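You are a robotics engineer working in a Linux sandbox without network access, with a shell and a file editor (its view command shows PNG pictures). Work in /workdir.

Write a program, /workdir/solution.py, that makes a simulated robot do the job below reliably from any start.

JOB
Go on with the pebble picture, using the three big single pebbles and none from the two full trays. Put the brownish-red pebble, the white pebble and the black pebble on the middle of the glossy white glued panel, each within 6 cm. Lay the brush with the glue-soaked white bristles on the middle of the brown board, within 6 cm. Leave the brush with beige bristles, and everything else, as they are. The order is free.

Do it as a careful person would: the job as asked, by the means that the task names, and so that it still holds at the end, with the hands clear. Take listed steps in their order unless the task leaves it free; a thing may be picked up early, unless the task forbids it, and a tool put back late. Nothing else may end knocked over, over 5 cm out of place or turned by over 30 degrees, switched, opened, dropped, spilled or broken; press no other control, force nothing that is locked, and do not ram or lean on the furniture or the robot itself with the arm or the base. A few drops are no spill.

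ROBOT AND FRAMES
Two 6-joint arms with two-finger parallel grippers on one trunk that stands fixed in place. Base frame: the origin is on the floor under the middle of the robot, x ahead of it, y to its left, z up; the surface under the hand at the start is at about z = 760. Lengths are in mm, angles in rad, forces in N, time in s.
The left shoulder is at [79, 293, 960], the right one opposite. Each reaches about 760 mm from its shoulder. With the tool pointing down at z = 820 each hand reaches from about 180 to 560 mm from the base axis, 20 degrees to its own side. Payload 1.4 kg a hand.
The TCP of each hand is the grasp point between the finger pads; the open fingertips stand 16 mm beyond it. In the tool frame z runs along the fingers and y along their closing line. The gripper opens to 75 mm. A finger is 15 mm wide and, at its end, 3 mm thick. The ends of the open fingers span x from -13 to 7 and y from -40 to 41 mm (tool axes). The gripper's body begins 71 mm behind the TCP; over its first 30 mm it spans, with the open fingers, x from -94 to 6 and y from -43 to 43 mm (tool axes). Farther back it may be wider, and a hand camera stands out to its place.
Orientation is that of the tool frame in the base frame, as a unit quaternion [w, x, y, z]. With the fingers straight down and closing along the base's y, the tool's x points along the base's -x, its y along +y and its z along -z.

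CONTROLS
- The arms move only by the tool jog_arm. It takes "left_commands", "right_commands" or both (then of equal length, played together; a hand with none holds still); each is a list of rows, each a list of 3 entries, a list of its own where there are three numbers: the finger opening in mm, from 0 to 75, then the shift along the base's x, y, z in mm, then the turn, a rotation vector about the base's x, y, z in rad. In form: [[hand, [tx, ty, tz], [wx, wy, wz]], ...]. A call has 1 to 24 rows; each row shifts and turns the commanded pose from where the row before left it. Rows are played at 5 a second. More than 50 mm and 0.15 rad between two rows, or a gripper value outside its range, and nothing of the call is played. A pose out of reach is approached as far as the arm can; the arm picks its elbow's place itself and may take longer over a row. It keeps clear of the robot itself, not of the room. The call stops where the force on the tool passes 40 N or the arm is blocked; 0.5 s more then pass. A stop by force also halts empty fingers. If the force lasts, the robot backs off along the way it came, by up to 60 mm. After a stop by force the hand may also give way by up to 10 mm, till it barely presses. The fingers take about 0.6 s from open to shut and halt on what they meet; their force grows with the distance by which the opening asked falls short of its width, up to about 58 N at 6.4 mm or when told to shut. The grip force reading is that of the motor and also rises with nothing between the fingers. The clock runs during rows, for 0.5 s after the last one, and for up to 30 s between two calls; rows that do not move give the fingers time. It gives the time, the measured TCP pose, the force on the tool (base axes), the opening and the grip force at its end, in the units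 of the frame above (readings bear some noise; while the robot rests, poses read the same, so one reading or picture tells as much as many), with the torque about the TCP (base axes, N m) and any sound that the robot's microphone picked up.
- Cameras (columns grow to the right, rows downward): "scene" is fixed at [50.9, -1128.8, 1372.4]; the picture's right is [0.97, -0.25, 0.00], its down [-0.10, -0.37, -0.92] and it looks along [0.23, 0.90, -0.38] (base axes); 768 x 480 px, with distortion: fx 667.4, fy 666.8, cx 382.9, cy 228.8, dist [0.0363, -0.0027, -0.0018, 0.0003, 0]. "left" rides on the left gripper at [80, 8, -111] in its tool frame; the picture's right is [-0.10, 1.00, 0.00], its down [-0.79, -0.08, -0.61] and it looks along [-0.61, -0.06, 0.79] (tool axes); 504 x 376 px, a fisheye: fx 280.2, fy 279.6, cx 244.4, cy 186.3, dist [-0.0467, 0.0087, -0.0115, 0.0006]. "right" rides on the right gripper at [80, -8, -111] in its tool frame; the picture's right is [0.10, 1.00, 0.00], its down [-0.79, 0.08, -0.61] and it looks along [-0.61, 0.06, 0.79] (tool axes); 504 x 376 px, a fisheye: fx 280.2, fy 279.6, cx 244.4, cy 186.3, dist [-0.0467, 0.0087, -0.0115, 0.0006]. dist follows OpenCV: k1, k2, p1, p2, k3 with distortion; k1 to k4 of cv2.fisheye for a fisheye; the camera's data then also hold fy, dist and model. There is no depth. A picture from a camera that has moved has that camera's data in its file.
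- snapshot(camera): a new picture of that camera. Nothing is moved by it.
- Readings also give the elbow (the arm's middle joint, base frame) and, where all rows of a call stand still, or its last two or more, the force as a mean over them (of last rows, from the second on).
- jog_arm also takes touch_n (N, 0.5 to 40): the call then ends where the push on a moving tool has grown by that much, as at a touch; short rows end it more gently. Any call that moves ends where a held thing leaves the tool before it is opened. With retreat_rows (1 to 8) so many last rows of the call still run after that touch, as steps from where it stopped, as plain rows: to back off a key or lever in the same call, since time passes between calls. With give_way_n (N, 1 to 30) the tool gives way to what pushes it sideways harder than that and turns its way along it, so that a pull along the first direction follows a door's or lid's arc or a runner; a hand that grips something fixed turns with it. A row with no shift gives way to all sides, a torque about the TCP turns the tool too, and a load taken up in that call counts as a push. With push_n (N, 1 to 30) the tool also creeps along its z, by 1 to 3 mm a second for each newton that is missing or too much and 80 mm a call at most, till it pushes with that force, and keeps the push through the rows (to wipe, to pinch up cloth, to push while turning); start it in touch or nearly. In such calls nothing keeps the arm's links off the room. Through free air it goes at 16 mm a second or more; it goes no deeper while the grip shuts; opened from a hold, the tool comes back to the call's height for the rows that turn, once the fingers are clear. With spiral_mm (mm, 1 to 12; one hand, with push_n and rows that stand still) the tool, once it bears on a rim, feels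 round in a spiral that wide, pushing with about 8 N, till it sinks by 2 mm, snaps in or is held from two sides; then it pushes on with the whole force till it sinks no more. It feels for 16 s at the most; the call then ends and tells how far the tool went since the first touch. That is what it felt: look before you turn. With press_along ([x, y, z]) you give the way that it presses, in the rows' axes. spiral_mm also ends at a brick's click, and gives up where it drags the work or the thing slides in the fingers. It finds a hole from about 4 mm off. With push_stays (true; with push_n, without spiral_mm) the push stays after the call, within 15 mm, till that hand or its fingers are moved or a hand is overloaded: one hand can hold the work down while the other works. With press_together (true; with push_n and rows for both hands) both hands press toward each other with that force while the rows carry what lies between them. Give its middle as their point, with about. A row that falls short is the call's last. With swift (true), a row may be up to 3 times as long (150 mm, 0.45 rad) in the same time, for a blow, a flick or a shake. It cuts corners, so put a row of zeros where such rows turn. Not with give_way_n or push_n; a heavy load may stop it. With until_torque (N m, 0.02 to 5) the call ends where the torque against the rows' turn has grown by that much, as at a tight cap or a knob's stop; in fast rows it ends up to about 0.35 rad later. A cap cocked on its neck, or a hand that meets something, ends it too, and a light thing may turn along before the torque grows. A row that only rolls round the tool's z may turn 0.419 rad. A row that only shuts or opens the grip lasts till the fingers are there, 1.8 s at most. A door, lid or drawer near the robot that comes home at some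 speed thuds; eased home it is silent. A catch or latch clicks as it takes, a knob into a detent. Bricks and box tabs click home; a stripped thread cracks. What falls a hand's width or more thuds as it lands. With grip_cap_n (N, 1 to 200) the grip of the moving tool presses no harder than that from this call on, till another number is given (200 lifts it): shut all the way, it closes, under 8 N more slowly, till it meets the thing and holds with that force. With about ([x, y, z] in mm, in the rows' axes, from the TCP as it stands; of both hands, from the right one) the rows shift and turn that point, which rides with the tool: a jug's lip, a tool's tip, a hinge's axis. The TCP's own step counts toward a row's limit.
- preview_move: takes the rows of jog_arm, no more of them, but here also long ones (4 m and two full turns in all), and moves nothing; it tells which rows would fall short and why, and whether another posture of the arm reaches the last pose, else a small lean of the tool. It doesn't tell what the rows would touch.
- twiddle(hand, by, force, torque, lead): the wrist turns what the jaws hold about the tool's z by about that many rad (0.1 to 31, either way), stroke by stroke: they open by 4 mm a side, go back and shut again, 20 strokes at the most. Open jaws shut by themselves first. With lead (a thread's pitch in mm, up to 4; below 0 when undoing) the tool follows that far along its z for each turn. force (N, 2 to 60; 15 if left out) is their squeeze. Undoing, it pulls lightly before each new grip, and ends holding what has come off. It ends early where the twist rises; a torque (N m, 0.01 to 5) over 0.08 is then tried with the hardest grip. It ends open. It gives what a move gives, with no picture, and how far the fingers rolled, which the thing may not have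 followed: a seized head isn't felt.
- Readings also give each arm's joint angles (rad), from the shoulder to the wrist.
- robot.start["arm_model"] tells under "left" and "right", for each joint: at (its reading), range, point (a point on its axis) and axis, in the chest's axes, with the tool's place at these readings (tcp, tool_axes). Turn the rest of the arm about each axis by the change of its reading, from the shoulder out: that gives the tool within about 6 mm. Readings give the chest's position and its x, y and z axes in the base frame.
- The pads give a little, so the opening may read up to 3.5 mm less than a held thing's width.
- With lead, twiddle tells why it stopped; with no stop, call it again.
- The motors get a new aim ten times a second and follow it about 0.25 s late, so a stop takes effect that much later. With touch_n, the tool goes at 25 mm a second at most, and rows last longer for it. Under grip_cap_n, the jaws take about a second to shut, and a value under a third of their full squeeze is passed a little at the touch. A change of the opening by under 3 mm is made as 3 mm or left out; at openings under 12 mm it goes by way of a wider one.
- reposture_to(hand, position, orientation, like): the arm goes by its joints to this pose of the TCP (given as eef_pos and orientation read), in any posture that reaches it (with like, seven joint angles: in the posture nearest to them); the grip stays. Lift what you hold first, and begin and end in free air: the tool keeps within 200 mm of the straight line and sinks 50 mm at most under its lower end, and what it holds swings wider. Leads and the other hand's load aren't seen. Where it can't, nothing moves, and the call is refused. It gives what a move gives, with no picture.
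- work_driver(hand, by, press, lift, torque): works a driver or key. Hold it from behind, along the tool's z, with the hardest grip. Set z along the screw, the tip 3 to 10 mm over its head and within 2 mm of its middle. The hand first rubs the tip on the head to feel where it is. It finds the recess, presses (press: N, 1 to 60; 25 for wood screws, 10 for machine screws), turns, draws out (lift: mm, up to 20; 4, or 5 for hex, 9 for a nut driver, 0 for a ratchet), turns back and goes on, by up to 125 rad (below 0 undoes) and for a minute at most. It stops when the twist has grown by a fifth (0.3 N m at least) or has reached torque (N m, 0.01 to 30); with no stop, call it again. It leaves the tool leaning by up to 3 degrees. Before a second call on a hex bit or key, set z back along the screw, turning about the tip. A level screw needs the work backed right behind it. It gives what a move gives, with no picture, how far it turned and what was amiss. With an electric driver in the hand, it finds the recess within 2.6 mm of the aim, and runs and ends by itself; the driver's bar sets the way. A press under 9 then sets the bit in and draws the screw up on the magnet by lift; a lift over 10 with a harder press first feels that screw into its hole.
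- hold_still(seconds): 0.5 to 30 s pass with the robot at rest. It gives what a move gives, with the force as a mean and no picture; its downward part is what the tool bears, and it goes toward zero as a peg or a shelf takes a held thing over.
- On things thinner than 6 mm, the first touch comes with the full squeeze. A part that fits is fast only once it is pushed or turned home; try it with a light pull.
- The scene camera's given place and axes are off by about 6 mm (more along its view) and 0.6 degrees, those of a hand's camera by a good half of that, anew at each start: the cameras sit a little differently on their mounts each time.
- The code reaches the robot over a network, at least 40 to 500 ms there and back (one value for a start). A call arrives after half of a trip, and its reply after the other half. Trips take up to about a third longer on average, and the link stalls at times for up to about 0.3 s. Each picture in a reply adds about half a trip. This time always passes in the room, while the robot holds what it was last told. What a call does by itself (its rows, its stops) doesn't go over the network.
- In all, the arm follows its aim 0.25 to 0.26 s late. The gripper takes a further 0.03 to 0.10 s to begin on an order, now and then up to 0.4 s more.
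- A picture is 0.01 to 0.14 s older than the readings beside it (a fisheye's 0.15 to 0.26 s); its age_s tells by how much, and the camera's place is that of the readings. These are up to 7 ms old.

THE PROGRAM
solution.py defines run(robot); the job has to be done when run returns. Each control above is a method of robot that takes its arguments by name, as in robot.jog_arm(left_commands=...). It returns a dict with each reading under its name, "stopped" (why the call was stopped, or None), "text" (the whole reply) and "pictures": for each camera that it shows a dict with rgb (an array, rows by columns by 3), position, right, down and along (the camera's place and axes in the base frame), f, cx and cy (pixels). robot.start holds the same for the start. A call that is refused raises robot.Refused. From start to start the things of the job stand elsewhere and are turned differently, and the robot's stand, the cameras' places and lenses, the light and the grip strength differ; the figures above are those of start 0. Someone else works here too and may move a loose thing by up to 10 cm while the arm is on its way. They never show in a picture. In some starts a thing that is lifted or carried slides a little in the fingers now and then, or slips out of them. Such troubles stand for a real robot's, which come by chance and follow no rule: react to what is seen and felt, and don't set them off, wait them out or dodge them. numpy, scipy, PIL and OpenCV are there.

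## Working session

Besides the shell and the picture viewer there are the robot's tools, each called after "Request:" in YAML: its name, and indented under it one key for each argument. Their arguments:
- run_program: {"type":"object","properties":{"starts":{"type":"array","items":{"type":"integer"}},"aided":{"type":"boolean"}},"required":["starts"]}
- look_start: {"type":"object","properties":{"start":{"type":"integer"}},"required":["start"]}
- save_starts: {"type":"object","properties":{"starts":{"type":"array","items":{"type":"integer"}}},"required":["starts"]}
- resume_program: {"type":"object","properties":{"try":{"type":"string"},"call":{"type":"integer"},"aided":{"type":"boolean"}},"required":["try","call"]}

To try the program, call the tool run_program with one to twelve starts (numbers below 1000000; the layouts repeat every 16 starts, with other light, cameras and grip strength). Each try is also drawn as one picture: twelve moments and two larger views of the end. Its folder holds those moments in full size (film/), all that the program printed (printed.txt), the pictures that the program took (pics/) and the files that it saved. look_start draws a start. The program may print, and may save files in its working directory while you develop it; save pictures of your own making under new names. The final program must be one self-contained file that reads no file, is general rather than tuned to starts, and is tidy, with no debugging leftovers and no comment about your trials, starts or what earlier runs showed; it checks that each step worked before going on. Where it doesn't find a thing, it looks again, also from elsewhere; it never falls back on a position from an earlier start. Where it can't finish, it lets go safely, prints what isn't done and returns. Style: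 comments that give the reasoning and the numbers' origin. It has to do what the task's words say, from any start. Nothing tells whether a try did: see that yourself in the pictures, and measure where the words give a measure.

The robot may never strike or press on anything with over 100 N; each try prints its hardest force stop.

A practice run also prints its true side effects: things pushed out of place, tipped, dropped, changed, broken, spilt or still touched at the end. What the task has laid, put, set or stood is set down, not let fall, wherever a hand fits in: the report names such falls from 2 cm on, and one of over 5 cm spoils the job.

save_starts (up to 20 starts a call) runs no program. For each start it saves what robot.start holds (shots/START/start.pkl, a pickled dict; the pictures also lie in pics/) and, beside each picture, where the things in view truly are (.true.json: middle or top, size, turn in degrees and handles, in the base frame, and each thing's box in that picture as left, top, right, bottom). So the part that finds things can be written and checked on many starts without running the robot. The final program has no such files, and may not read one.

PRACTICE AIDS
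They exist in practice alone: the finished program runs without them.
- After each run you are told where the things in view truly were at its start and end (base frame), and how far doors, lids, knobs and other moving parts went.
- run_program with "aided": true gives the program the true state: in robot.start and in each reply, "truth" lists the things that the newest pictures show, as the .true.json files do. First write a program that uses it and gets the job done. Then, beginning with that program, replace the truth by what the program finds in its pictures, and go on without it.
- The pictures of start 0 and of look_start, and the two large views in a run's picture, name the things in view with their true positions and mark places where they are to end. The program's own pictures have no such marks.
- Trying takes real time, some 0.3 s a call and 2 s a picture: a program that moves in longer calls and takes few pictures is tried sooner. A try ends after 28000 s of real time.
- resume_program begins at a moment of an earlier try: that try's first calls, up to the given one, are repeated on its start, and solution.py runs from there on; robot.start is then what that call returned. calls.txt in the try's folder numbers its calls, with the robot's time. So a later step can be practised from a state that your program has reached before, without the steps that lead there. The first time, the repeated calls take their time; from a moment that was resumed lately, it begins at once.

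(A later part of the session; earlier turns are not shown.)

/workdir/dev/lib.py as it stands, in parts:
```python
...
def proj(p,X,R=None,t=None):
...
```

Request:
run_program:
  starts: [0]
  aided: true

```text
start 0: the program ran to its end; ended at 27 s after 27 calls; force stops 0; side effects: none; picture: runs/002_start0/film.png
truly, at the start (base frame, mm): large veined round pebble middle [320.0, -117.0, 768.0], turned -68.0 degrees; glued panel top [521.0, -152.0, 768.0], turned 137.0 degrees; large chipped pebble middle [227.0, 85.0, 767.0], turned -111.0 degrees; large veined round pebble middle [240.0, -167.0, 766.0], turned 148.0 degrees; glue brush middle [299.0, 225.0, 764.0], turned 142.0 degrees; brown board top [488.0, 144.0, 768.0], turned 8.0 degrees; painted board middle [489.0, 139.0, 764.0], turned 8.0 degrees; paint brush middle [385.0, 399.0, 764.0], turned 88.0 degrees; bare panel middle [515.0, 350.0, 764.0], turned -88.0 degrees; glued panel middle [523.0, -154.0, 764.0], turned 137.0 degrees; paper sheet middle [550.0, -100.0, 760.0], its own corners [[402.0, 5.0, 760.0], [401.0, -205.0, 761.0], [698.0, -205.0, 761.0], [699.0, 5.0, 760.0]], 100% lying open; veined round pebble middle [391.0, -390.0, 767.0], turned 66.0 degrees; small veined angular pebble middle [415.0, -380.0, 767.0], turned 22.0 degrees; chipped pebble middle [406.0, -390.0, 768.0], turned 111.0 degrees; large angular pebble middle [429.0, -391.0, 771.0], turned -136.0 degrees; round pebble middle [400.0, -406.0, 769.0], turned -29.0 degrees
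truly, at the end (base frame, mm): large veined round pebble middle [320.0, -117.0, 768.0], turned -68.0 degrees; glued panel top [521.0, -152.0, 768.0], turned 137.0 degrees; large chipped pebble middle [227.0, 85.0, 767.0], turned -111.0 degrees; large veined round pebble middle [240.0, -167.0, 766.0], turned 148.0 degrees; glue brush middle [299.0, 225.0, 764.0], turned 142.0 degrees; brown board top [488.0, 144.0, 768.0], turned 8.0 degrees; veined round pebble middle [391.0, -390.0, 767.0], turned 66.0 degrees; small veined angular pebble middle [415.0, -380.0, 767.0], turned 22.0 degrees; chipped pebble middle [406.0, -390.0, 768.0], turned 111.0 degrees; round pebble middle [400.0, -406.0, 769.0], turned -29.0 degrees; large angular pebble middle [429.0, -391.0, 771.0], turned -136.0 degrees; long pebble middle [452.0, -380.0, 767.0], turned 14.0 degrees; painted board middle [489.0, 139.0, 764.0], turned 8.0 degrees; speckled round pebble middle [399.0, -423.0, 767.0], turned -142.0 degrees; veined angular pebble middle [418.0, -414.0, 767.0], turned 40.0 degrees; angular pebble middle [446.0, -400.0, 768.0], turned 112.0 degrees
6.0, 7.0], 'yaw': 40.0, 'tilt': 0, 'foot_top_z': [764.0, 771.0]}, {'name': 'angular pebble', 'centre': [446.0, -400.0, 768.0], 'size': [17.0, 12.0, 8.0], 'yaw': 112.0, 'tilt': 0, 'foot_top_z': [764.0, 772.0]}]}
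z-100 t 13.3 [318.5, -252.7, 808.3] [ 0.5 -0.7  0. ] F [0.3, -0.3, 2.0] op 45.0 0.0 None []
taken dict_keys(['stopped', 'text', 'taken', 'truth', 'pictures'])
touch t 15.3 [316.2, -252.8, 791.6] [ 0.5 -0.6  0.1] F [-0.9, -0.6, 1.7] op 45.0 0.1 None []
clock: 15.3
left_eef_pos: [359.1, 168.3, 934.3]
left_orientation: [0.005, 0.0, 1.0, 0.002]
left_force: [-0.8, 0.2, 1.0]
left_moment: [0.01, 0.0, 0.02]
left_opening: 75.0
left_grip_force: 0.0
left_joint angles: [0.37, 0.368, 0.0, 1.567, 1.197, 1.578, 0.37]
left_elbow: [166.9, 258.1, 1206.1]
right_eef
touch t 17.0 [315.1, -252.9, 775.7] [ 0.5 -0.5  0.1] F [-0.8, -0.8, 3.1] op 45.0 0.0 None []
clock: 17.0
left_eef_pos: [359.1, 168.3, 934.3]
left_orientation: [0.005, 0.0, 1.0, 0.002]
left_force: [-1.0, 0.0, 0.1]
left_moment: [-0.02, 0.0, -0.01]
left_opening: 75.0
left_grip_force: 0.1
left_joint angles: [0.37, 0.368, 0.0, 1.567, 1.197, 1.578, 0.37]
left_elbow: [166.9, 258.1, 1206.1]
right_e
touch t 18.2 [314.6, -252.9, 776.6] [ 0.3 -0.3  0.1] F [4.4, 0.1, -0.9] op 45.0 0.1 stopped in row 3 (right hand): the force on the tool changed by as much as was asked; the commanded pose now lies on the row's line, as far along as the tool got []
clock: 18.2
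left_eef_pos: [359.1, 168.4, 934.4]
left_orientation: [0.005, 0.0, 1.0, 0.002]
left_force: [-0.3, -0.3, 0.0]
left_moment: [0.0, -0.02, -0.01]
left_opening: 75.0
left_grip_force: 0.0
left_joint angles: [0.37, 0.368, 0.0, 1.567, 1.197, 1.578, 0.37]
left_elbow: [166.9, 258.1, 1206.1]
right_
z+2 t 19.1 [313.5, -252.9, 776.3] [ 0.3 -0.2  0.2] F [3.5, 1.1, -1.6] op 45.0 0.0 None []
z+2 t 20.0 [312.8, -254.1, 776.6] [0.3 0.1 0. ] F [0.4, 0.8, -2.1] op 45.0 0.0 None []
z+2 t 20.9 [312.1, -253.8, 778.6] [0.3 0.1 0.1] F [1.6, 0.9, -1.9] op 45.0 0.0 None []
z+2 t 21.8 [311.0, -253.7, 781.0] [0.5 0.3 0.1] F [2.9, 0.6, -2.6] op 45.0 0.0 None []
z+2 t 22.7 [310.2, -254.0, 782.9] [0.3 0.5 0.1] F [1.3, 0.4, -2.3] op 45.0 0.0 None []
z+2 t 23.6 [309.9, -254.4, 784.4] [0.3 0.5 0. ] F [2.0, 1.3, -4.1] op 45.0 0.1 None []
hold t 24.7 [310.0, -254.1, 784.3] [0.3 0.5 0.1] F [0.7, 0.6, -3.4] op 45.0 0.1 None []
shut t 26.3 [309.7, -254.7, 863.5] [0.3 0.7 0.1] F [-0.1, -0.1, -3.9] op 0.0 37.6 None []
shut t 27.1 [309.8, -254.6, 863.6] [0.3 0.7 0.1] F [-0.4, 0.4, -1.2] op 0.0 36.9 None []
```

```bash
cd /workdir/runs/002_start0; ls . pics film; cut -c1-420 printed.txt | head -90; head -5 calls.txt
```

```text
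.:
calls.txt
film
film.png
pics
printed.txt
solution.py

film:
00_0s.png
01_0s.png
02_5s.png
03_5s.png
04_11s.png
05_11s.png
06_17s.png
07_17s.png
08_23s.png
09_23s.png
10_27s.png
11_27s.png

pics:
000_left.json
000_left.png
000_right.json
000_right.png
000_scene.json
000_scene.png
017_right.json
017_right.png
['Refused', 'start']
start t 0.0 [304.9, -133.8, 994.3] [0.5 0.  0.1] F [0.4, 0.0, -0.7] op 75.0 0.0 None ['scene', 'right', 'left']
[{'name': 'large veined round pebble', 'centre': [320.0, -117.0, 768.0], 'size': [31.0, 24.0, 17.0], 'yaw': -68.0, 'tilt': 0, 'foot_top_z': [760.0, 777.0]}, {'name': 'glued panel', 'top': [521.0, -152.0, 768.0], 'size': [144.0, 186.0], 'yaw': 137.0}, {'name': 'large chipped pebble', 'centre': [227.0, 85.0, 767.0], 'size': [30.0, 23.0, 15.0], 'yaw': -111.0, 'tilt': 0, 'foot_top_z': [760.0, 775.0]}, {'name': 'large vei
zero t 0.8 [305.0, -133.8, 994.3] [0.5 0.  0.1] F [-0.2, -0.3, 0.5] op 75.0 0.0 None []
clock: 0.8
left_eef_pos: [359.1, 168.4, 934.3]
left_orientation: [0.005, 0.0, 1.0, 0.002]
left_force: [-0.1, 0.0, 0.7]
left_mean force: [-0.25, 0.21, -0.06]
left_moment: [-0.03, -0.02, -0.01]
left_opening: 75.0
left_grip_force: 0.1
left_joint angles: [0.37, 0.368, 0.0, 1.567, 1.197, 1.578, 0.37]
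left_elbow: [166.9, 258.1, 1206.1]
right_eef_pos: [305.0, -133.8, 994.3]
right_orientation: [0.0, -0.001, 1.0, 0.004]
right_force: [-0.2, -0.3, 0.5]
right_mean force: [-0.23, -0.16, -0.15]
right_moment: [-0.01, -0.01, -0.01]
right_opening: 75.0
right_grip_force: 0.0
right_joint angles: [0.518, 0.232, 0.0, 1.51, 1.396, 1.564, 0.517]
right_elbow: [130.1, -260.0, 1217.0]
right joints allow a turn about the tool's z of: [1.571, -2.618]
chest position: [0.0, 0.2, 959.9]
chest axes: [[1.0, 0.0, 0.0], [0.0, 1.0, 0.0], [0.0, 0.0, 1.0]]
dict_keys(['stopped', 'text', 'clock', 'left_eef_pos', 'left_orientation', 'left_force', 'left_mean force', 'left_moment', 'left_opening', 'left_grip_force', 'left_joint angles', 'left_elbow', 'right_eef_pos', 'right_orientation', 'right_force', 'right_mean force', 'right_moment', 'right_opening', 'right_grip_force', 'right_joint angles', 'right_elbow', "right joints allow a turn about the tool's z of", 'chest positi
zero t 1.7 [305.0, -133.8, 994.3] [0.5 0.  0.1] F [-0.5, -1.2, -0.5] op 75.0 0.1 None []
y-120 z-100 t 3.2 [305.9, -253.6, 894.0] [ 0.3 -0.1  0. ] F [3.5, 0.5, 1.1] op 75.0 0.0 None []
zero t 4.5 [305.7, -253.8, 894.0] [ 0.3 -0.1 -0.1] F [1.5, 0.7, 0.2] op 75.0 0.0 None []
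x+2 t 5.4 [305.6, -253.9, 894.0] [0.3 0.  0. ] F [-1.8, 0.0, -0.4] op 75.0 0.2 None []
x+2 t 6.3 [306.5, -253.8, 893.9] [ 0.3 -0.1  0. ] F [-3.3, -0.6, -0.8] op 75.0 0.0 None []
x+2 t 7.2 [308.4, -253.7, 892.9] [0.2 0.1 0. ] F [-2.8, -0.2, 0.1] op 75.0 0.0 None []
x+2 t 8.1 [311.0, -254.4, 893.0] [0.2 0.  0. ] F [-4.8, -0.1, -0.5] op 75.0 0.1 None []
z+2 t 9.0 [311.7, -254.2, 894.3] [ 0.3 -0.1  0. ] F [-2.0, 0.1, 0.0] op 75.0 0.1 None []
z+2 t 9.9 [311.4, -254.4, 896.2] [0.3 0.2 0. ] F [-2.1, 0.0, -1.3] op 75.0 0.0 None []
z+2 t 10.8 [311.7, -254.5, 898.0] [0.3 0.2 0. ] F [-1.7, 0.7, -1.9] op 75.0 0.1 None []
z+2 t 11.7 [311.8, -254.4, 899.8] [0.3 0.3 0.1] F [2.5, 0.4, -2.1] op 75.0 0.1 None []
right hand would fall short: row 1 (row 1: joint 4 at its end (1 is at the shoulder); short by 75.0 mm and 0.0 rad; no clear posture reaches the last pose from here; it does with the tool turned by [0.367, -0.367, 0.0] rad about the base axes)
{'stopped': None, 'right hand would fall short': 'row 1 (row 1: joint 4 at its end (1 is at the shoulder); short by 75.0 mm and 0.0 rad; no clear posture reaches the last pose from here; it does with the tool turned by [0.367, -0.367, 0.0] rad about the base axes)', 'truth': [{'name': 'large veined round pebble', 'centre': [320.0, -117.0, 768.0], 'size': [31.0, 24.0, 17.0], 'yaw': -68.0, 'tilt': 0, 'foot_top_z': [760
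z-100 t 13.3 [318.5, -252.7, 808.3] [ 0.5 -0.7  0. ] F [0.3, -0.3, 2.0] op 45.0 0.0 None []
taken dict_keys(['stopped', 'text', 'taken', 'truth', 'pictures'])
touch t 15.3 [316.2, -252.8, 791.6] [ 0.5 -0.6  0.1] F [-0.9, -0.6, 1.7] op 45.0 0.1 None []
clock: 15.3
left_eef_pos: [359.1, 168.3, 934.3]
left_orientation: [0.005, 0.0, 1.0, 0.002]
left_force: [-0.8, 0.2, 1.0]
left_moment: [0.01, 0.0, 0.02]
left_opening: 75.0
left_grip_force: 0.0
left_joint angles: [0.37, 0.368, 0.0, 1.567, 1.197, 1.578, 0.37]
left_elbow: [166.9, 258.1, 1206.1]
right_eef
touch t 17.0 [315.1, -252.9, 775.7] [ 0.5 -0.5  0.1] F [-0.8, -0.8, 3.1] op 45.0 0.0 None []
clock: 17.0
left_eef_pos: [359.1, 168.3, 934.3]
left_orientation: [0.005, 0.0, 1.0, 0.002]
left_force: [-1.0, 0.0, 0.1]
left_moment: [-0.02, 0.0, -0.01]
left_opening: 75.0
left_grip_force: 0.1
left_joint angles: [0.37, 0.368, 0.0, 1.567, 1.197, 1.578, 0.37]
left_elbow: [166.9, 258.1, 1206.1]
right_e
touch t 18.2 [314.6, -252.9, 776.6] [ 0.3 -0.3  0.1] F [4.4, 0.1, -0.9] op 45.0 0.1 stopped in row 3 (right hand): the force on the tool changed by as much as was asked; the commanded pose now lies on the row's line, as far along as the tool got []
clock: 18.2
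left_eef_pos: [359.1, 168.4, 934.4]
left_orientation: [0.005, 0.0, 1.0, 0.002]
left_force: [-0.3, -0.3, 0.0]
left_moment: [0.0, -0.02, -0.01]
left_opening: 75.0
left_grip_force: 0.0
left_joint angles: [0.37, 0.368, 0.0, 1.567, 1.197, 1.578, 0.37]
left_elbow: [166.9, 258.1, 1206.1]
right_
z+2 t 19.1 [313.5, -252.9, 776.3] [ 0.3 -0.2  0.2] F [3.5, 1.1, -1.6] op 45.0 0.0 None []
z+2 t 20.0 [312.8, -254.1, 776.6] [0.3 0.1 0. ] F [0.4, 0.8, -2.1] op 45.0 0.0 None []
z+2 t 20.9 [312.1, -253.8, 778.6] [0.3 0.1 0.1] F [1.6, 0.9, -1.9] op 45.0 0.0 None []
z+2 t 21.8 [311.0, -253.7, 781.0] [0.5 0.3 0.1] F [2.9, 0.6, -2.6] op 45.0 0.0 None []
z+2 t 22.7 [310.2, -254.0, 782.9] [0.3 0.5 0.1] F [1.3, 0.4, -2.3] op 45.0 0.0 None []
z+2 t 23.6 [309.9, -254.4, 784.4] [0.3 0.5 0. ] F [2.0, 1.3, -4.1] op 45.0 0.1 None []
hold t 24.7 [310.0, -254.1, 784.3] [0.3 0.5 0.1] F [0.7, 0.6, -3.4] op 45.0 0.1 None []
shut t 26.3 [309.7, -254.7, 863.5] [0.3 0.7 0.1] F [-0.1, -0.1, -3.9] op 0.0 37.6 None []
shut t 27.1 [309.8, -254.6, 863.6] [0.3 0.7 0.1] F [-0.4, 0.4, -1.2] op 0.0 36.9 None []
1 0.8 s jog_arm
2 1.7 s jog_arm
3 3.2 s jog_arm
4 4.5 s jog_arm
5 5.4 s jog_arm
```

View /workdir/runs/002_start0/film.png

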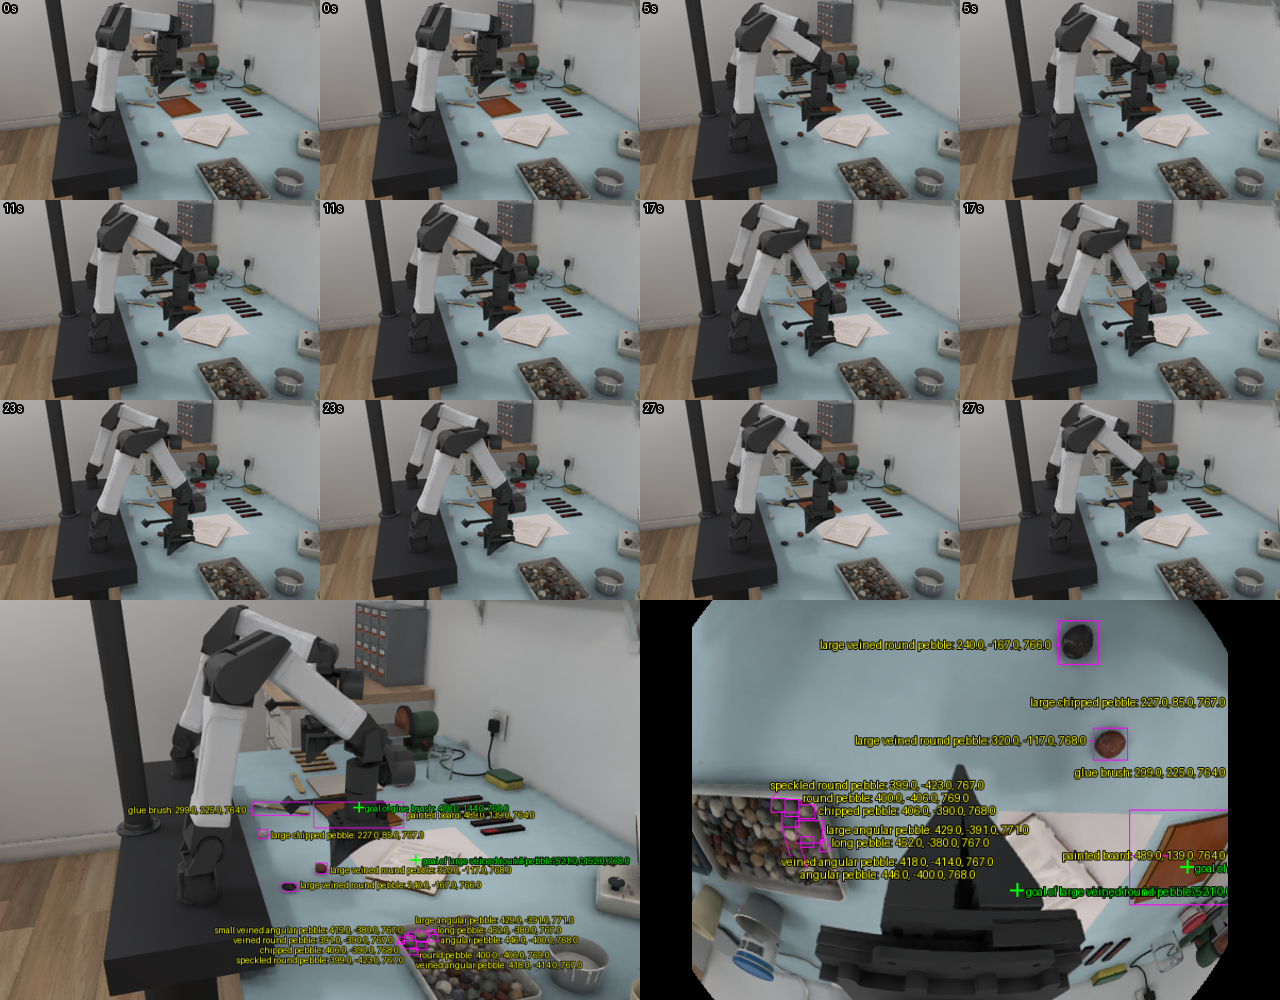

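```bash
cd /workdir/dev; cat > beam.py <<'E'
from lib import *
def tri(obs):
    def res(X): return np.concatenate([proj(pickle.load(open(f'../shots/{s}/start.pkl','rb'))['pictures']['scene'],X)-np.array(uv) for s,uv in obs])
    o=least_squares(res,[140,0,850.]); return o.x.round(0),o.fun.round(0)
print('+y top front',tri([(7,(406,328)),(3,(458,332)),(6,(430,352)),(5,(487,108)),(1,(341,152)),(10,(402,155)),(2,(362,121)),(14,(650,397))]))
print('+y bot front',tri([(7,(406,402)),(3,(458,390)),(6,(432,392)),(5,(486,135)),(1,(341,185)),(10,(402,183)),(2,(362,151)),(14,(645,455))]))
print('-y top front',tri([(0,(327,403)),(11,(243,360)),(15,(387,186)),(14,(431,133)),(13,(396,117)),(5,(17,243))]))
print('-y bot front',tri([(0,(330,440)),(11,(245,427)),(15,(387,218)),(14,(431,160)),(13,(396,146)),(5,(28,281))]))
E
python3 beam.py
python3 -c "
import pickle,cv2,numpy as np
ims=[]
for s,(x,y) in ((15,(350,0)),(11,(330,0)),(7,(100,0))):
    im=pickle.load(open(f'/workdir/shots/{s}/start.pkl','rb'))['pictures']['scene']['rgb'][y:y+240,x:x+260]
    ims.append(cv2.resize(((im/255.)**.6*255).astype(np.uint8),None,fx=2,fy=2,interpolation=cv2.INTER_CUBIC))
cv2.imwrite('/tmp/a.png',np.hstack(ims)[:,:,::-1])"
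```

```text
+y top front (array([159., 434., 860.]), array([-10.,   9.,   3.,  -5.,   2.,  -8.,   2.,   6.,   1.,   0.,  -5.,
         2.,  -6.,  -4.,   1.,  -2.]))
+y bot front (array([157., 436., 801.]), array([-8.,  5.,  4.,  2.,  1., -8.,  0.,  6.,  1., -4., -6.,  2., -7.,
       -5., -1., -2.]))
-y top front (array([ 165., -435.,  859.]), array([  6., -10., -11.,  -2.,   1.,  -0.,  -5.,   0.,  -6.,  11.,   1.,
         6.]))
-y bot front (array([ 165., -436.,  802.]), array([  4., -10., -10.,  -1.,   1.,  -3.,  -5.,   0.,  -6.,   8.,   2.,
         8.]))
```

View /tmp/a.png

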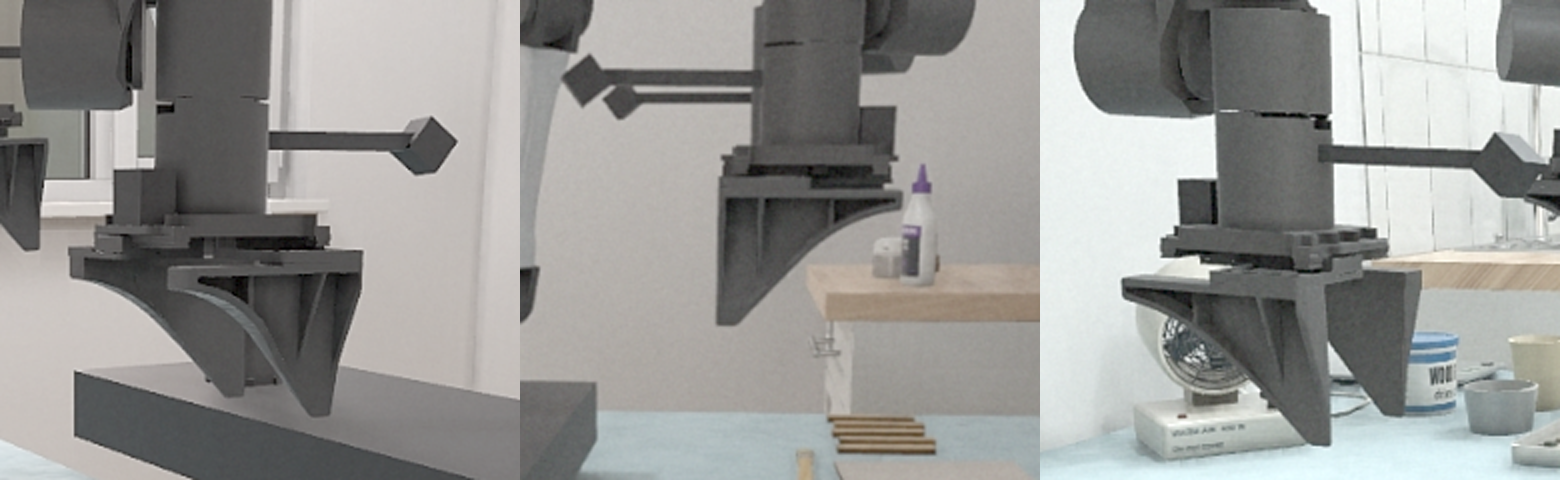

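```bash
cd /workdir/dev; cat > kin.py <<'E'
import numpy as np
from scipy.spatial.transform import Rotation as Rot
DOWN=np.diag([-1.,1.,-1.])
def attitude(yaw,tilt=(0,0)):
    return Rot.from_rotvec([tilt[0],tilt[1],0]).as_matrix()@Rot.from_rotvec([0,0,yaw]).as_matrix()@DOWN
def split(R,near):
    z=R[:,2]; ax=np.cross([0,0,-1.],z); n=np.linalg.norm(ax); v=ax/max(n,1e-9)*np.arctan2(n,-z[2])
    M=Rot.from_rotvec(-v).as_matrix()@R@DOWN; y=np.arctan2(M[1,0],M[0,0])
    return near+(y-near+np.pi)%(2*np.pi)-np.pi, v[:2]
BASE={'left':np.array([60,300.,960]),'right':np.array([60,-300.,960])}
def ik(hand,p,R):
    W=p-R@np.array([44.,0,167.3])-BASE[hand]; az=np.arctan2(W[1],W[0])
    er=np.array([np.cos(az),np.sin(az),0]); et=np.array([-np.sin(az),np.cos(az),0])
    z=R[:,2]; side=np.arcsin(z@et); lean=np.arctan2(z@er,-z[2])
    r=np.hypot(W[0],W[1])-73.6*np.sin(lean)-20; h=W[2]+73.6*np.cos(lean)
    d=np.hypot(r,h); a,b=264.,252.3
    up=np.arctan2(h,r)+np.arccos(np.clip((a*a+d*d-b*b)/(2*a*d),-1,1))
    fore=np.arctan2(h,r)-np.arccos(np.clip((b*b+d*d-a*a)/(2*b*d),-1,1))
    j2=np.pi/2-up; j4=fore+np.pi/2-0.2402+0.2402-lean
    a5=er*np.cos(lean)+np.array([0,0,np.sin(lean)])
    roll=np.arctan2(np.cross(a5,-R[:,0])@(-z),a5@(-R[:,0]))
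    return dict(az=az,j2=j2,d=d,j4=j4,side=side,roll=roll)
if __name__=='__main__':
    import pickle
    for s in range(0,16,3):
        d=pickle.load(open(f'../shots/{s}/start.pkl','rb'))
        for h in BASE:
            q=d[h+'_orientation']; R=Rot.from_quat(q[1:]+q[:1]).as_matrix()
            print(h,{k:round(float(v),3) for k,v in ik(h,np.array(d[h+'_eef_pos']),R).items()},d[h+'_joint angles'])
E
python3 kin.py
```

```text
left {'az': -0.371, 'j2': 0.369, 'd': 407.365, 'j4': 1.441, 'side': 0.007, 'roll': 0.369} [0.37, 0.368, 0.0, 1.567, 1.197, 1.578, 0.37]
right {'az': 0.519, 'j2': 0.232, 'd': 416.311, 'j4': 1.639, 'side': 0.007, 'roll': -0.517} [0.518, 0.232, 0.0, 1.51, 1.396, 1.564, 0.517]
left {'az': -0.368, 'j2': 0.365, 'd': 405.994, 'j4': 1.443, 'side': 0.009, 'roll': 0.37} [0.367, 0.367, 0.0, 1.574, 1.201, 1.578, 0.368]
right {'az': 0.62, 'j2': 0.414, 'd': 416.822, 'j4': 1.46, 'side': -0.008, 'roll': -0.616} [0.621, 0.415, 0.0, 1.504, 1.218, 1.578, 0.618]
left {'az': -0.299, 'j2': 0.267, 'd': 384.054, 'j4': 1.408, 'side': 0.009, 'roll': 0.299} [0.298, 0.267, 0.0, 1.705, 1.168, 1.578, 0.298]
right {'az': 0.393, 'j2': 0.405, 'd': 414.534, 'j4': 1.456, 'side': 0.007, 'roll': -0.391} [0.394, 0.405, 0.0, 1.52, 1.213, 1.564, 0.393]
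left {'az': -0.257, 'j2': 0.197, 'd': 414.325, 'j4': 1.661, 'side': -0.009, 'roll': 0.255} [0.257, 0.197, 0.0, 1.522, 1.419, 1.562, 0.255]
right {'az': 0.564, 'j2': 0.304, 'd': 421.331, 'j4': 1.599, 'side': -0.006, 'roll': -0.56} [0.564, 0.305, 0.0, 1.475, 1.356, 1.576, 0.559]
left {'az': -0.391, 'j2': 0.402, 'd': 413.503, 'j4': 1.455, 'side': -0.006, 'roll': 0.389} [0.389, 0.403, 0.0, 1.525, 1.213, 1.564, 0.389]
right {'az': 0.736, 'j2': 0.22, 'd': 406.402, 'j4': 1.59, 'side': 0.006, 'roll': -0.732} [0.735, 0.218, 0.0, 1.573, 1.346, 1.566, 0.731]
left {'az': -0.579, 'j2': 0.352, 'd': 403.151, 'j4': 1.437, 'side': 0.007, 'roll': 0.579} [0.579, 0.351, 0.0, 1.595, 1.192, 1.578, 0.579]
right {'az': 0.241, 'j2': 0.175, 'd': 409.78, 'j4': 1.652, 'side': 0.009, 'roll': -0.241} [0.241, 0.176, 0.0, 1.55, 1.41, 1.562, 0.241]
```

```bash
cd /workdir/dev; sed -i 's/-0.2402+0.2402-lean/-0.243-lean/' kin.py; python3 - <<'E'
k=open('kin.py').read().split("if __name__")[0]
open('../solution.py','w').write(k+'''
import pickle
class Arm:
    def __init__(s,robot,hand):
        s.robot=robot; s.hand=hand; s.read(robot.start); s.cmd=(s.p.copy(),s.R.copy()); s.open=75
    def read(s,r):
        s.r=r; s.p=np.array(r[s.hand+'_eef_pos']); q=r[s.hand+'_orientation']; s.R=Rot.from_quat(list(q[1:])+[q[0]]).as_matrix()
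    def go(s,p,yaw,tilt=(0,0),op=None):
        if op is not None: s.open=op
        p=np.array(p,float); p0,R0=s.cmd; b=p0-BASE[s.hand]; y0,v0=split(R0,np.arctan2(b[1],b[0])); tilt=np.array(tilt,float)
        n=int(np.ceil(max(np.linalg.norm(p-p0)/30,(abs(yaw-y0)+np.linalg.norm(tilt-v0))/.13,1)))
        rows=[];pp,RR=p0,R0
        for t in np.arange(1,n+1)/n:
            q=p0+(p-p0)*t; R=attitude(y0+(yaw-y0)*t,v0+(tilt-v0)*t)
            rows.append([s.open,(q-pp).tolist(),Rot.from_matrix(R@RR.T).as_rotvec().tolist()]); pp,RR=q,R
        rows+=[[s.open,[0,0,0],[0,0,0]]]
        for i in range(0,len(rows),24):
            r=s.robot.jog_arm(**{s.hand+'_commands':rows[i:i+24]})
            if r['stopped']: print('STOP',r['stopped'])
        s.read(r); s.cmd=(pp,RR)
def run(robot):
    log=[]
    A={h:Arm(robot,h) for h in BASE}
    A['left'].go([300,400,980],0)
    for h,sg in(('right',-1),('left',1)):
        a=A[h]
        def out(l,az): return (l*np.sin(az),-l*np.cos(az))
        poses=[((260,200,990),0,(0,0)),((260,50,990),0,(0,0)),((380,150,970),0,(0,0)),((380,150,860),0,(0,0)),((260,150,900),0,(0,.3)),
               ((300,30,850),0,(0,0)),((300,30,850),-sg*1.2,(0,0)),((300,100,850),sg*.8,(0,0)),((330,250,830),0,(0,0)),((450,100,860),0,(0,0)),((520,100,860),-sg*.4,out(.4,-sg*.4)),((500,100,860),-sg*1.8,out(.3,-sg*.4)),((260,200,990),0,(0,0))]
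        for p,y,v in poses:
            p=(p[0],p[1]*sg,p[2]); a.go(p,y,v); sn=robot.snapshot(camera=h)
            k=ik(h,a.p,a.R)
            print(h,p,'err',np.round(a.p-p,1),np.round(np.degrees(Rot.from_matrix(a.R@a.cmd[1].T).as_rotvec()),1),{x:round(float(v),2) for x,v in k.items()},a.r[h+'_joint angles'])
            log.append(dict(hand=h,p=a.p,R=a.R,q=a.r[h+'_joint angles'],pic=sn['pictures'][h],truth=sn.get('truth')))
        a.go([300,400*sg,980],0)
    pickle.dump(log,open('log.pkl','wb'))
''')
E
```

```text
(no output)
```

Request:
run_program:
  starts: [1,3,7]

```text
start 1: the program ran to its end; ended at 90 s after 55 calls; force stops 0; side effects: none; picture: runs/003_start1/film.png
truly, at the start (base frame, mm): large veined round pebble middle [360.0, -96.0, 768.0], turned -125.0 degrees; glued panel top [571.0, -136.0, 768.0], turned -28.0 degrees; large chipped pebble middle [341.0, 18.0, 767.0], turned 102.0 degrees; large veined round pebble middle [244.0, -175.0, 766.0], turned -154.0 degrees; glue brush middle [295.0, 247.0, 764.0], turned 87.0 degrees; brown board top [536.0, 138.0, 768.0], turned -103.0 degrees; painted board middle [531.0, 139.0, 764.0], turned -103.0 degrees; paint brush middle [385.0, 399.0, 764.0], turned 88.0 degrees; bare panel middle [515.0, 350.0, 764.0], turned -88.0 degrees; small long pebble middle [400.0, -378.0, 766.0], turned -166.0 degrees; paper sheet middle [550.0, -100.0, 760.0], its own corners [[402.0, 5.0, 760.0], [401.0, -205.0, 761.0], [698.0, -205.0, 761.0], [699.0, 5.0, 760.0]], 100% lying open; veined round pebble middle [391.0, -390.0, 767.0], turned 66.0 degrees; chipped pebble middle [406.0, -390.0, 768.0], turned 111.0 degrees; glued panel middle [568.0, -135.0, 764.0], turned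 -28.0 degrees; large angular pebble middle [429.0, -391.0, 771.0], turned -136.0 degrees; round pebble middle [400.0, -406.0, 769.0], turned -29.0 degrees
truly, at the end (base frame, mm): large veined round pebble middle [360.0, -96.0, 768.0], turned -125.0 degrees; glued panel top [571.0, -136.0, 768.0], turned -28.0 degrees; large chipped pebble middle [341.0, 18.0, 767.0], turned 102.0 degrees; large veined round pebble middle [244.0, -175.0, 766.0], turned -154.0 degrees; glue brush middle [295.0, 247.0, 764.0], turned 87.0 degrees; brown board top [536.0, 138.0, 768.0], turned -103.0 degrees; paint brush middle [385.0, 399.0, 764.0], turned 88.0 degrees; veined round pebble middle [391.0, -390.0, 767.0], turned 66.0 degrees; small veined round pebble middle [389.0, -414.0, 766.0], turned -67.0 degrees; round pebble middle [400.0, -406.0, 769.0], turned -29.0 degrees; speckled round pebble middle [399.0, -423.0, 767.0], turned -142.0 degrees; small chipped pebble middle [390.0, -445.0, 766.0], turned -116.0 degrees; small long pebble middle [400.0, -378.0, 766.0], turned -166.0 degrees; chipped pebble middle [406.0, -390.0, 768.0], turned 111.0 degrees; small veined round pebble middle [399.0, -437.0, 767.0], turned -80.0 degrees; speckled round pebble middle [400.0, -455.0, 767.0], turned 147.0 degrees
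.52, 'j4': 1.35, 'side': -0.01, 'roll': -0.38} [0.396, -0.023, 0.0, 1.812, 1.351, 1.574, 0.384]
left (260, 200, 990) err [-1.5  1.6  1. ] [-0.5 -0.1 -0.3] {'az': -0.38, 'j2': -0.04, 'd': 363.15, 'j4': 1.36, 'side': -0.01, 'roll': 0.38} [0.382, -0.042, 0.0, 1.824, 1.356, 1.566, 0.377]
left (260, 50, 990) err [-0.8  3.8  2.1] [-0.7  0.2 -0.2] {'az': -0.79, 'j2': 0.28, 'd': 424.19, 'j4': 1.4, 'side': -0.01, 'roll': 0.78} [0.787, 0.281, 0.0, 1.457, 1.398, 1.56, 0.784]
left (380, 150, 970) err [-3.6  4.2  1. ] [-0.1  0.5  0.1] {'az': -0.38, 'j2': 0.47, 'd': 447.69, 'j4': 1.4, 'side': -0.0, 'roll': 0.38} [0.382, 0.466, 0.0, 1.285, 1.398, 1.566, 0.384]
left (380, 150, 860) err [ 4.  -0.7  4.8] [-0.5 -0.5  0.1] {'az': -0.39, 'j2': 0.54, 'd': 402.54, 'j4': 0.99, 'side': -0.0, 'roll': 0.39} [0.386, 0.541, 0.0, 1.595, 0.993, 1.566, 0.387]
left (260, 150, 900) err [ 1.9  2.4 -2.5] [ 0.3 -0.4 -0.2] {'az': -0.47, 'j2': 0.36, 'd': 362.58, 'j4': 1.22, 'side': -0.13, 'roll': 0.45} [0.471, 0.358, 0.0, 1.827, 1.223, 1.445, 0.452]
left (300, 30, 850) err [0.6 0.7 0.8] [-0.3  0.2 -0.2] {'az': -0.76, 'j2': 0.55, 'd': 394.23, 'j4': 0.95, 'side': -0.01, 'roll': 0.75} [0.756, 0.55, 0.0, 1.644, 0.948, 1.564, 0.752]
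left (300, 30, 850) err [ 1.4  1.5 -1.1] [-0.3  0.   0.7] {'az': -0.87, 'j2': 0.59, 'd': 403.46, 'j4': 0.96, 'side': -0.0, 'roll': -0.31} [0.874, 0.588, 0.0, 1.59, 0.962, 1.567, -0.314]
left (300, 100, 850) err [-0.8 -0.4 -1.9] [ 0.3  0.1 -0.8] {'az': -0.56, 'j2': 0.31, 'd': 326.69, 'j4': 0.83, 'side': 0.0, 'roll': 1.35} [0.56, 0.307, 0.0, 2.014, 0.826, 1.573, 1.347]
left (330, 250, 830) err [1.5 0.1 4. ] [ 0.3 -0.7  0.2] {'az': -0.16, 'j2': 0.32, 'd': 318.42, 'j4': 0.75, 'side': 0.01, 'roll': 0.16} [0.161, 0.323, 0.0, 2.056, 0.752, 1.578, 0.162]
left (450, 100, 860) err [0.1 0.5 4.4] [-0.2 -0.9  0. ] {'az': -0.43, 'j2': 0.87, 'd': 476.74, 'j4': 1.22, 'side': 0.0, 'roll': 0.43} [0.431, 0.876, 0.0, 1.03, 1.22, 1.573, 0.431]
left (520, 100, 860) err [-2.1 -2.4 -5.9] [ 0.2  0.8 -0.1] {'az': -0.42, 'j2': 0.77, 'd': 450.96, 'j4': 0.72, 'side': 0.0, 'roll': 0.01} [0.415, 0.777, 0.0, 1.253, 0.726, 1.573, 0.012]
left (500, 100, 860) err [ 0.7  3.2 -5. ] [-0.1  0.7  0.5] {'az': -0.52, 'j2': 0.67, 'd': 424.29, 'j4': 0.72, 'side': 0.03, 'roll': -1.28} [0.518, 0.674, 0.0, 1.454, 0.726, 1.6, -1.276]
left (260, 200, 990) err [ 2.1  1.8 -2.9] [ 0.1 -0.5 -0.5] {'az': -0.38, 'j2': -0.03, 'd': 362.34, 'j4': 1.34, 'side': 0.0, 'roll': 0.38} [0.384, -0.033, 0.0, 1.829, 1.339, 1.576, 0.375]

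start 3: the program ran to its end; ended at 94 s after 55 calls; force stops 0; side effects: none; picture: runs/003_start3/film.png
truly, at the start (base frame, mm): large veined round pebble middle [313.0, -28.0, 768.0], turned -154.0 degrees; glued panel top [495.0, -122.0, 768.0], turned -36.0 degrees; large chipped pebble middle [356.0, 56.0, 767.0], turned -1.0 degrees; large veined round pebble middle [226.0, -119.0, 766.0], turned 99.0 degrees; glue brush middle [291.0, 308.0, 764.0], turned 93.0 degrees; brown board top [493.0, 148.0, 768.0], turned 96.0 degrees; painted board middle [498.0, 148.0, 764.0], turned 96.0 degrees; glued panel middle [493.0, -120.0, 764.0], turned -36.0 degrees; paper sheet middle [550.0, -50.0, 760.0], its own corners [[402.0, 55.0, 760.0], [401.0, -155.0, 760.0], [698.0, -155.0, 761.0], [699.0, 55.0, 760.0]], 100% lying open; chipped pebble middle [406.0, -340.0, 768.0], turned 111.0 degrees; large angular pebble middle [429.0, -341.0, 771.0], turned -136.0 degrees; bare panel middle [515.0, 400.0, 764.0], turned -88.0 degrees; round pebble middle [400.0, -356.0, 769.0], turned -29.0 degrees; paint brush middle [385.0, 449.0, 764.0], turned 88.0 degrees; angular pebble middle [447.0, -350.0, 768.0], turned 112.0 degrees; speckled chipped pebble middle [463.0, -343.0, 768.0], turned 171.0 degrees
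truly, at the end (base frame, mm): large veined round pebble middle [313.0, -28.0, 768.0], turned -154.0 degrees; glued panel top [495.0, -122.0, 768.0], turned -36.0 degrees; large chipped pebble middle [356.0, 56.0, 767.0], turned -1.0 degrees; large veined round pebble middle [226.0, -119.0, 766.0], turned 99.0 degrees; glue brush middle [291.0, 308.0, 764.0], turned 93.0 degrees; brown board top [493.0, 148.0, 768.0], turned 96.0 degrees; round pebble middle [395.0, -424.0, 770.0], turned 125.0 degrees; speckled round pebble middle [400.0, -405.0, 767.0], turned 147.0 degrees; small veined round pebble middle [399.0, -387.0, 767.0], turned -80.0 degrees; speckled round pebble middle [399.0, -373.0, 767.0], turned -142.0 degrees; speckled round pebble middle [397.0, -446.0, 768.0], turned -159.0 degrees; round pebble middle [400.0, -356.0, 769.0], turned -29.0 degrees; speckled round pebble middle [415.0, -394.0, 770.0], turned -163.0 degrees; veined round pebble middle [391.0, -340.0, 767.0], turned 66.0 degrees; paint brush middle [385.0, 449.0, 764.0], turned 88.0 degrees; round pebble middle [415.0, -415.0, 768.0], turned -149.0 degrees
-0.03, 'd': 364.09, 'j4': 1.35, 'side': -0.01, 'roll': -0.39} [0.398, -0.026, 0.0, 1.819, 1.346, 1.574, 0.387]
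left (260, 200, 990) err [ 1.1  1.  -0.5] [-0.2 -0.1  0. ] {'az': -0.38, 'j2': -0.03, 'd': 363.96, 'j4': 1.35, 'side': -0.0, 'roll': 0.38} [0.382, -0.033, 0.0, 1.82, 1.351, 1.569, 0.384]
left (260, 50, 990) err [-0.2  0.2  0.4] [-0.6  0.1  0.1] {'az': -0.79, 'j2': 0.29, 'd': 425.3, 'j4': 1.39, 'side': -0.01, 'roll': 0.8} [0.794, 0.291, 0.0, 1.45, 1.393, 1.562, 0.796]
left (380, 150, 970) err [ 0.5 -1.7  1. ] [-0.2 -0.2  0.2] {'az': -0.39, 'j2': 0.48, 'd': 450.58, 'j4': 1.39, 'side': -0.0, 'roll': 0.4} [0.393, 0.48, 0.0, 1.262, 1.395, 1.569, 0.398]
left (380, 150, 860) err [ 3.  -0.9  5.4] [-0.5 -0.6  0.1] {'az': -0.39, 'j2': 0.54, 'd': 401.58, 'j4': 0.99, 'side': -0.0, 'roll': 0.39} [0.389, 0.538, 0.0, 1.599, 0.993, 1.569, 0.391]
left (260, 150, 900) err [ 4.8  2.1 -2.8] [0.  0.1 0.2] {'az': -0.46, 'j2': 0.37, 'd': 365.29, 'j4': 1.23, 'side': -0.13, 'roll': 0.45} [0.463, 0.37, 0.0, 1.813, 1.229, 1.44, 0.45]
left (300, 30, 850) err [1.5 1.7 2.3] [-0.5  0.2  0.2] {'az': -0.75, 'j2': 0.54, 'd': 394.17, 'j4': 0.95, 'side': -0.01, 'roll': 0.75} [0.75, 0.545, 0.0, 1.648, 0.948, 1.56, 0.752]
left (300, 30, 850) err [ 3.1 -0.4  0.8] [-0.3 -0.2  0.7] {'az': -0.88, 'j2': 0.59, 'd': 405.77, 'j4': 0.97, 'side': -0.0, 'roll': -0.31} [0.876, 0.592, 0.0, 1.574, 0.969, 1.569, -0.314]
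left (300, 100, 850) err [-1.4 -1.  -3.1] [ 0.2  0.2 -0.6] {'az': -0.56, 'j2': 0.31, 'd': 325.72, 'j4': 0.82, 'side': 0.0, 'roll': 1.35} [0.562, 0.309, 0.0, 2.018, 0.819, 1.571, 1.353]
left (330, 250, 830) err [4.7 1.  3.5] [ 0.2 -0.6 -0.2] {'az': -0.16, 'j2': 0.33, 'd': 321.44, 'j4': 0.76, 'side': 0.01, 'roll': 0.15} [0.155, 0.337, 0.0, 2.04, 0.756, 1.574, 0.152]
left (450, 100, 860) err [0.  2.2 1.7] [-0.2 -0.3 -0.2] {'az': -0.43, 'j2': 0.88, 'd': 477.19, 'j4': 1.22, 'side': -0.0, 'roll': 0.42} [0.428, 0.883, 0.0, 1.03, 1.222, 1.571, 0.426]
left (520, 100, 860) err [-0.9 -0.5 -7.9] [0.2 1.1 0.1] {'az': -0.41, 'j2': 0.78, 'd': 452.04, 'j4': 0.73, 'side': -0.0, 'roll': 0.01} [0.41, 0.784, 0.0, 1.248, 0.73, 1.571, 0.014]
left (500, 100, 860) err [ 0.   2.2 -7.7] [0.2 0.9 0.2] {'az': -0.52, 'j2': 0.68, 'd': 424.46, 'j4': 0.72, 'side': 0.03, 'roll': -1.28} [0.522, 0.682, 0.0, 1.45, 0.728, 1.604, -1.276]
left (260, 200, 990) err [ 3.9 -0.8 -2.8] [ 0.1 -0.1 -0.3] {'az': -0.39, 'j2': -0.02, 'd': 364.9, 'j4': 1.34, 'side': 0.0, 'roll': 0.38} [0.389, -0.017, 0.0, 1.815, 1.344, 1.573, 0.382]

start 7: the program ran to its end; ended at 71 s after 55 calls; force stops 0; side effects: none; picture: runs/003_start7/film.png
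truly, at the start (base frame, mm): large veined round pebble middle [295.0, 3.0, 768.0], turned 138.0 degrees; glued panel top [562.0, -23.0, 768.0], turned -79.0 degrees; large chipped pebble middle [249.0, 117.0, 767.0], turned -59.0 degrees; large veined round pebble middle [273.0, -54.0, 766.0], turned 81.0 degrees; glue brush middle [323.0, 278.0, 764.0], turned -130.0 degrees; brown board top [547.0, 213.0, 768.0], turned -92.0 degrees; paint brush middle [385.0, 499.0, 764.0], turned 88.0 degrees; bare panel middle [515.0, 450.0, 764.0], turned -88.0 degrees; painted board middle [542.0, 213.0, 764.0], turned -92.0 degrees; veined round pebble middle [391.0, -290.0, 767.0], turned 66.0 degrees; chipped pebble middle [406.0, -290.0, 768.0], turned 111.0 degrees; large angular pebble middle [429.0, -291.0, 771.0], turned -136.0 degrees; round pebble middle [400.0, -306.0, 769.0], turned -29.0 degrees; paper sheet middle [550.0, 0.0, 760.0], its own corners [[402.0, 105.0, 760.0], [402.0, -105.0, 761.0], [698.0, -105.0, 761.0], [698.0, 105.0, 760.0]], 100% lying open; glued panel middle [561.0, -20.0, 764.0], turned -79.0 degrees; veined angular pebble middle [419.0, -314.0, 767.0], turned 40.0 degrees
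truly, at the end (base frame, mm): large veined round pebble middle [295.0, 3.0, 768.0], turned 138.0 degrees; glued panel top [562.0, -23.0, 768.0], turned -79.0 degrees; large chipped pebble middle [249.0, 117.0, 767.0], turned -59.0 degrees; large veined round pebble middle [273.0, -54.0, 766.0], turned 81.0 degrees; glue brush middle [323.0, 278.0, 764.0], turned -130.0 degrees; brown board top [547.0, 213.0, 768.0], turned -92.0 degrees; large long pebble middle [392.0, -431.0, 768.0], turned 97.0 degrees; speckled round pebble middle [397.0, -396.0, 768.0], turned -159.0 degrees; round pebble middle [395.0, -374.0, 770.0], turned 125.0 degrees; large angular pebble middle [408.0, -417.0, 770.0], turned 99.0 degrees; large long pebble middle [395.0, -458.0, 768.0], turned -49.0 degrees; speckled round pebble middle [400.0, -355.0, 767.0], turned 147.0 degrees; round pebble middle [406.0, -449.0, 767.0], turned -37.0 degrees; long pebble middle [413.0, -382.0, 767.0], turned -131.0 degrees; round pebble middle [418.0, -397.0, 768.0], turned -108.0 degrees; small veined round pebble middle [399.0, -337.0, 767.0], turned -80.0 degrees
65.58, 'j4': 1.35, 'side': -0.0, 'roll': -0.38} [0.391, -0.026, 0.0, 1.81, 1.349, 1.574, 0.382]
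left (260, 200, 990) err [-5.2 -2.4 -2.5] [-0.3  0.6 -0.3] {'az': -0.4, 'j2': -0.04, 'd': 360.78, 'j4': 1.35, 'side': -0.01, 'roll': 0.39} [0.4, -0.04, 0.0, 1.836, 1.353, 1.56, 0.393]
left (260, 50, 990) err [-3.  -0.2  1.4] [-0.5  0.5 -0.3] {'az': -0.8, 'j2': 0.29, 'd': 425.72, 'j4': 1.4, 'side': -0.01, 'roll': 0.79} [0.798, 0.291, 0.0, 1.447, 1.403, 1.559, 0.792]
left (380, 150, 970) err [-3.3 -2.   2.5] [-0.2  0.2  0.3] {'az': -0.4, 'j2': 0.47, 'd': 449.86, 'j4': 1.4, 'side': -0.01, 'roll': 0.4} [0.396, 0.473, 0.0, 1.267, 1.403, 1.566, 0.401]
left (380, 150, 860) err [-0.5 -2.3  5.2] [-0.3 -0.2  0.1] {'az': -0.39, 'j2': 0.53, 'd': 400.31, 'j4': 0.99, 'side': -0.0, 'roll': 0.4} [0.394, 0.532, 0.0, 1.607, 0.995, 1.566, 0.396]
left (260, 150, 900) err [ 2.5  1.3 -1.8] [ 0.2  0.1 -0.1] {'az': -0.47, 'j2': 0.37, 'd': 364.66, 'j4': 1.23, 'side': -0.13, 'roll': 0.45} [0.471, 0.365, 0.0, 1.817, 1.23, 1.44, 0.45]
left (300, 30, 850) err [-1.7  4.3  0.5] [-0.2  0.3  0.1] {'az': -0.75, 'j2': 0.54, 'd': 390.67, 'j4': 0.94, 'side': -0.01, 'roll': 0.75} [0.752, 0.538, 0.0, 1.667, 0.941, 1.564, 0.752]
left (300, 30, 850) err [ 1.1 -0.9  1.1] [-0.2 -0.   0.4] {'az': -0.88, 'j2': 0.59, 'd': 405.78, 'j4': 0.97, 'side': -0.0, 'roll': -0.31} [0.881, 0.59, 0.0, 1.576, 0.97, 1.569, -0.312]
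left (300, 100, 850) err [-0.9 -0.4 -2.3] [ 0.1  0.3 -0.8] {'az': -0.56, 'j2': 0.31, 'd': 326.53, 'j4': 0.82, 'side': -0.0, 'roll': 1.35} [0.56, 0.309, 0.0, 2.014, 0.824, 1.569, 1.346]
left (330, 250, 830) err [ 0.7 -0.2  1.7] [ 0.2 -0.5  0. ] {'az': -0.16, 'j2': 0.33, 'd': 317.68, 'j4': 0.75, 'side': 0.01, 'roll': 0.16} [0.161, 0.33, 0.0, 2.058, 0.747, 1.576, 0.161]
left (450, 100, 860) err [-1.8  0.4  2.6] [-0.1 -0.2 -0.5] {'az': -0.43, 'j2': 0.88, 'd': 477.27, 'j4': 1.23, 'side': -0.0, 'roll': 0.43} [0.433, 0.885, 0.0, 1.023, 1.23, 1.571, 0.426]
left (520, 100, 860) err [-2.4 -0.8 -6.6] [ 0.2  0.9 -0. ] {'az': -0.41, 'j2': 0.77, 'd': 450.32, 'j4': 0.72, 'side': 0.0, 'roll': 0.01} [0.414, 0.775, 0.0, 1.26, 0.723, 1.574, 0.012]
left (500, 100, 860) err [-1.   1.5 -6.6] [0.3 0.8 0.1] {'az': -0.52, 'j2': 0.68, 'd': 423.99, 'j4': 0.72, 'side': 0.03, 'roll': -1.28} [0.524, 0.677, 0.0, 1.454, 0.728, 1.604, -1.278]
left (260, 200, 990) err [ 2.3 -0.6 -1.1] [ 0.3 -0.2 -0.5] {'az': -0.39, 'j2': -0.02, 'd': 365.13, 'j4': 1.35, 'side': 0.01, 'roll': 0.39} [0.393, -0.024, 0.0, 1.813, 1.351, 1.578, 0.384]
```

```bash
cd /workdir; ls runs runs/*start1
```

```text
runs:
002_start0
003_start1
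003_start3
003_start7

runs/003_start1:
calls.txt
film
film.png
log.pkl
pics
printed.txt
solution.py
```

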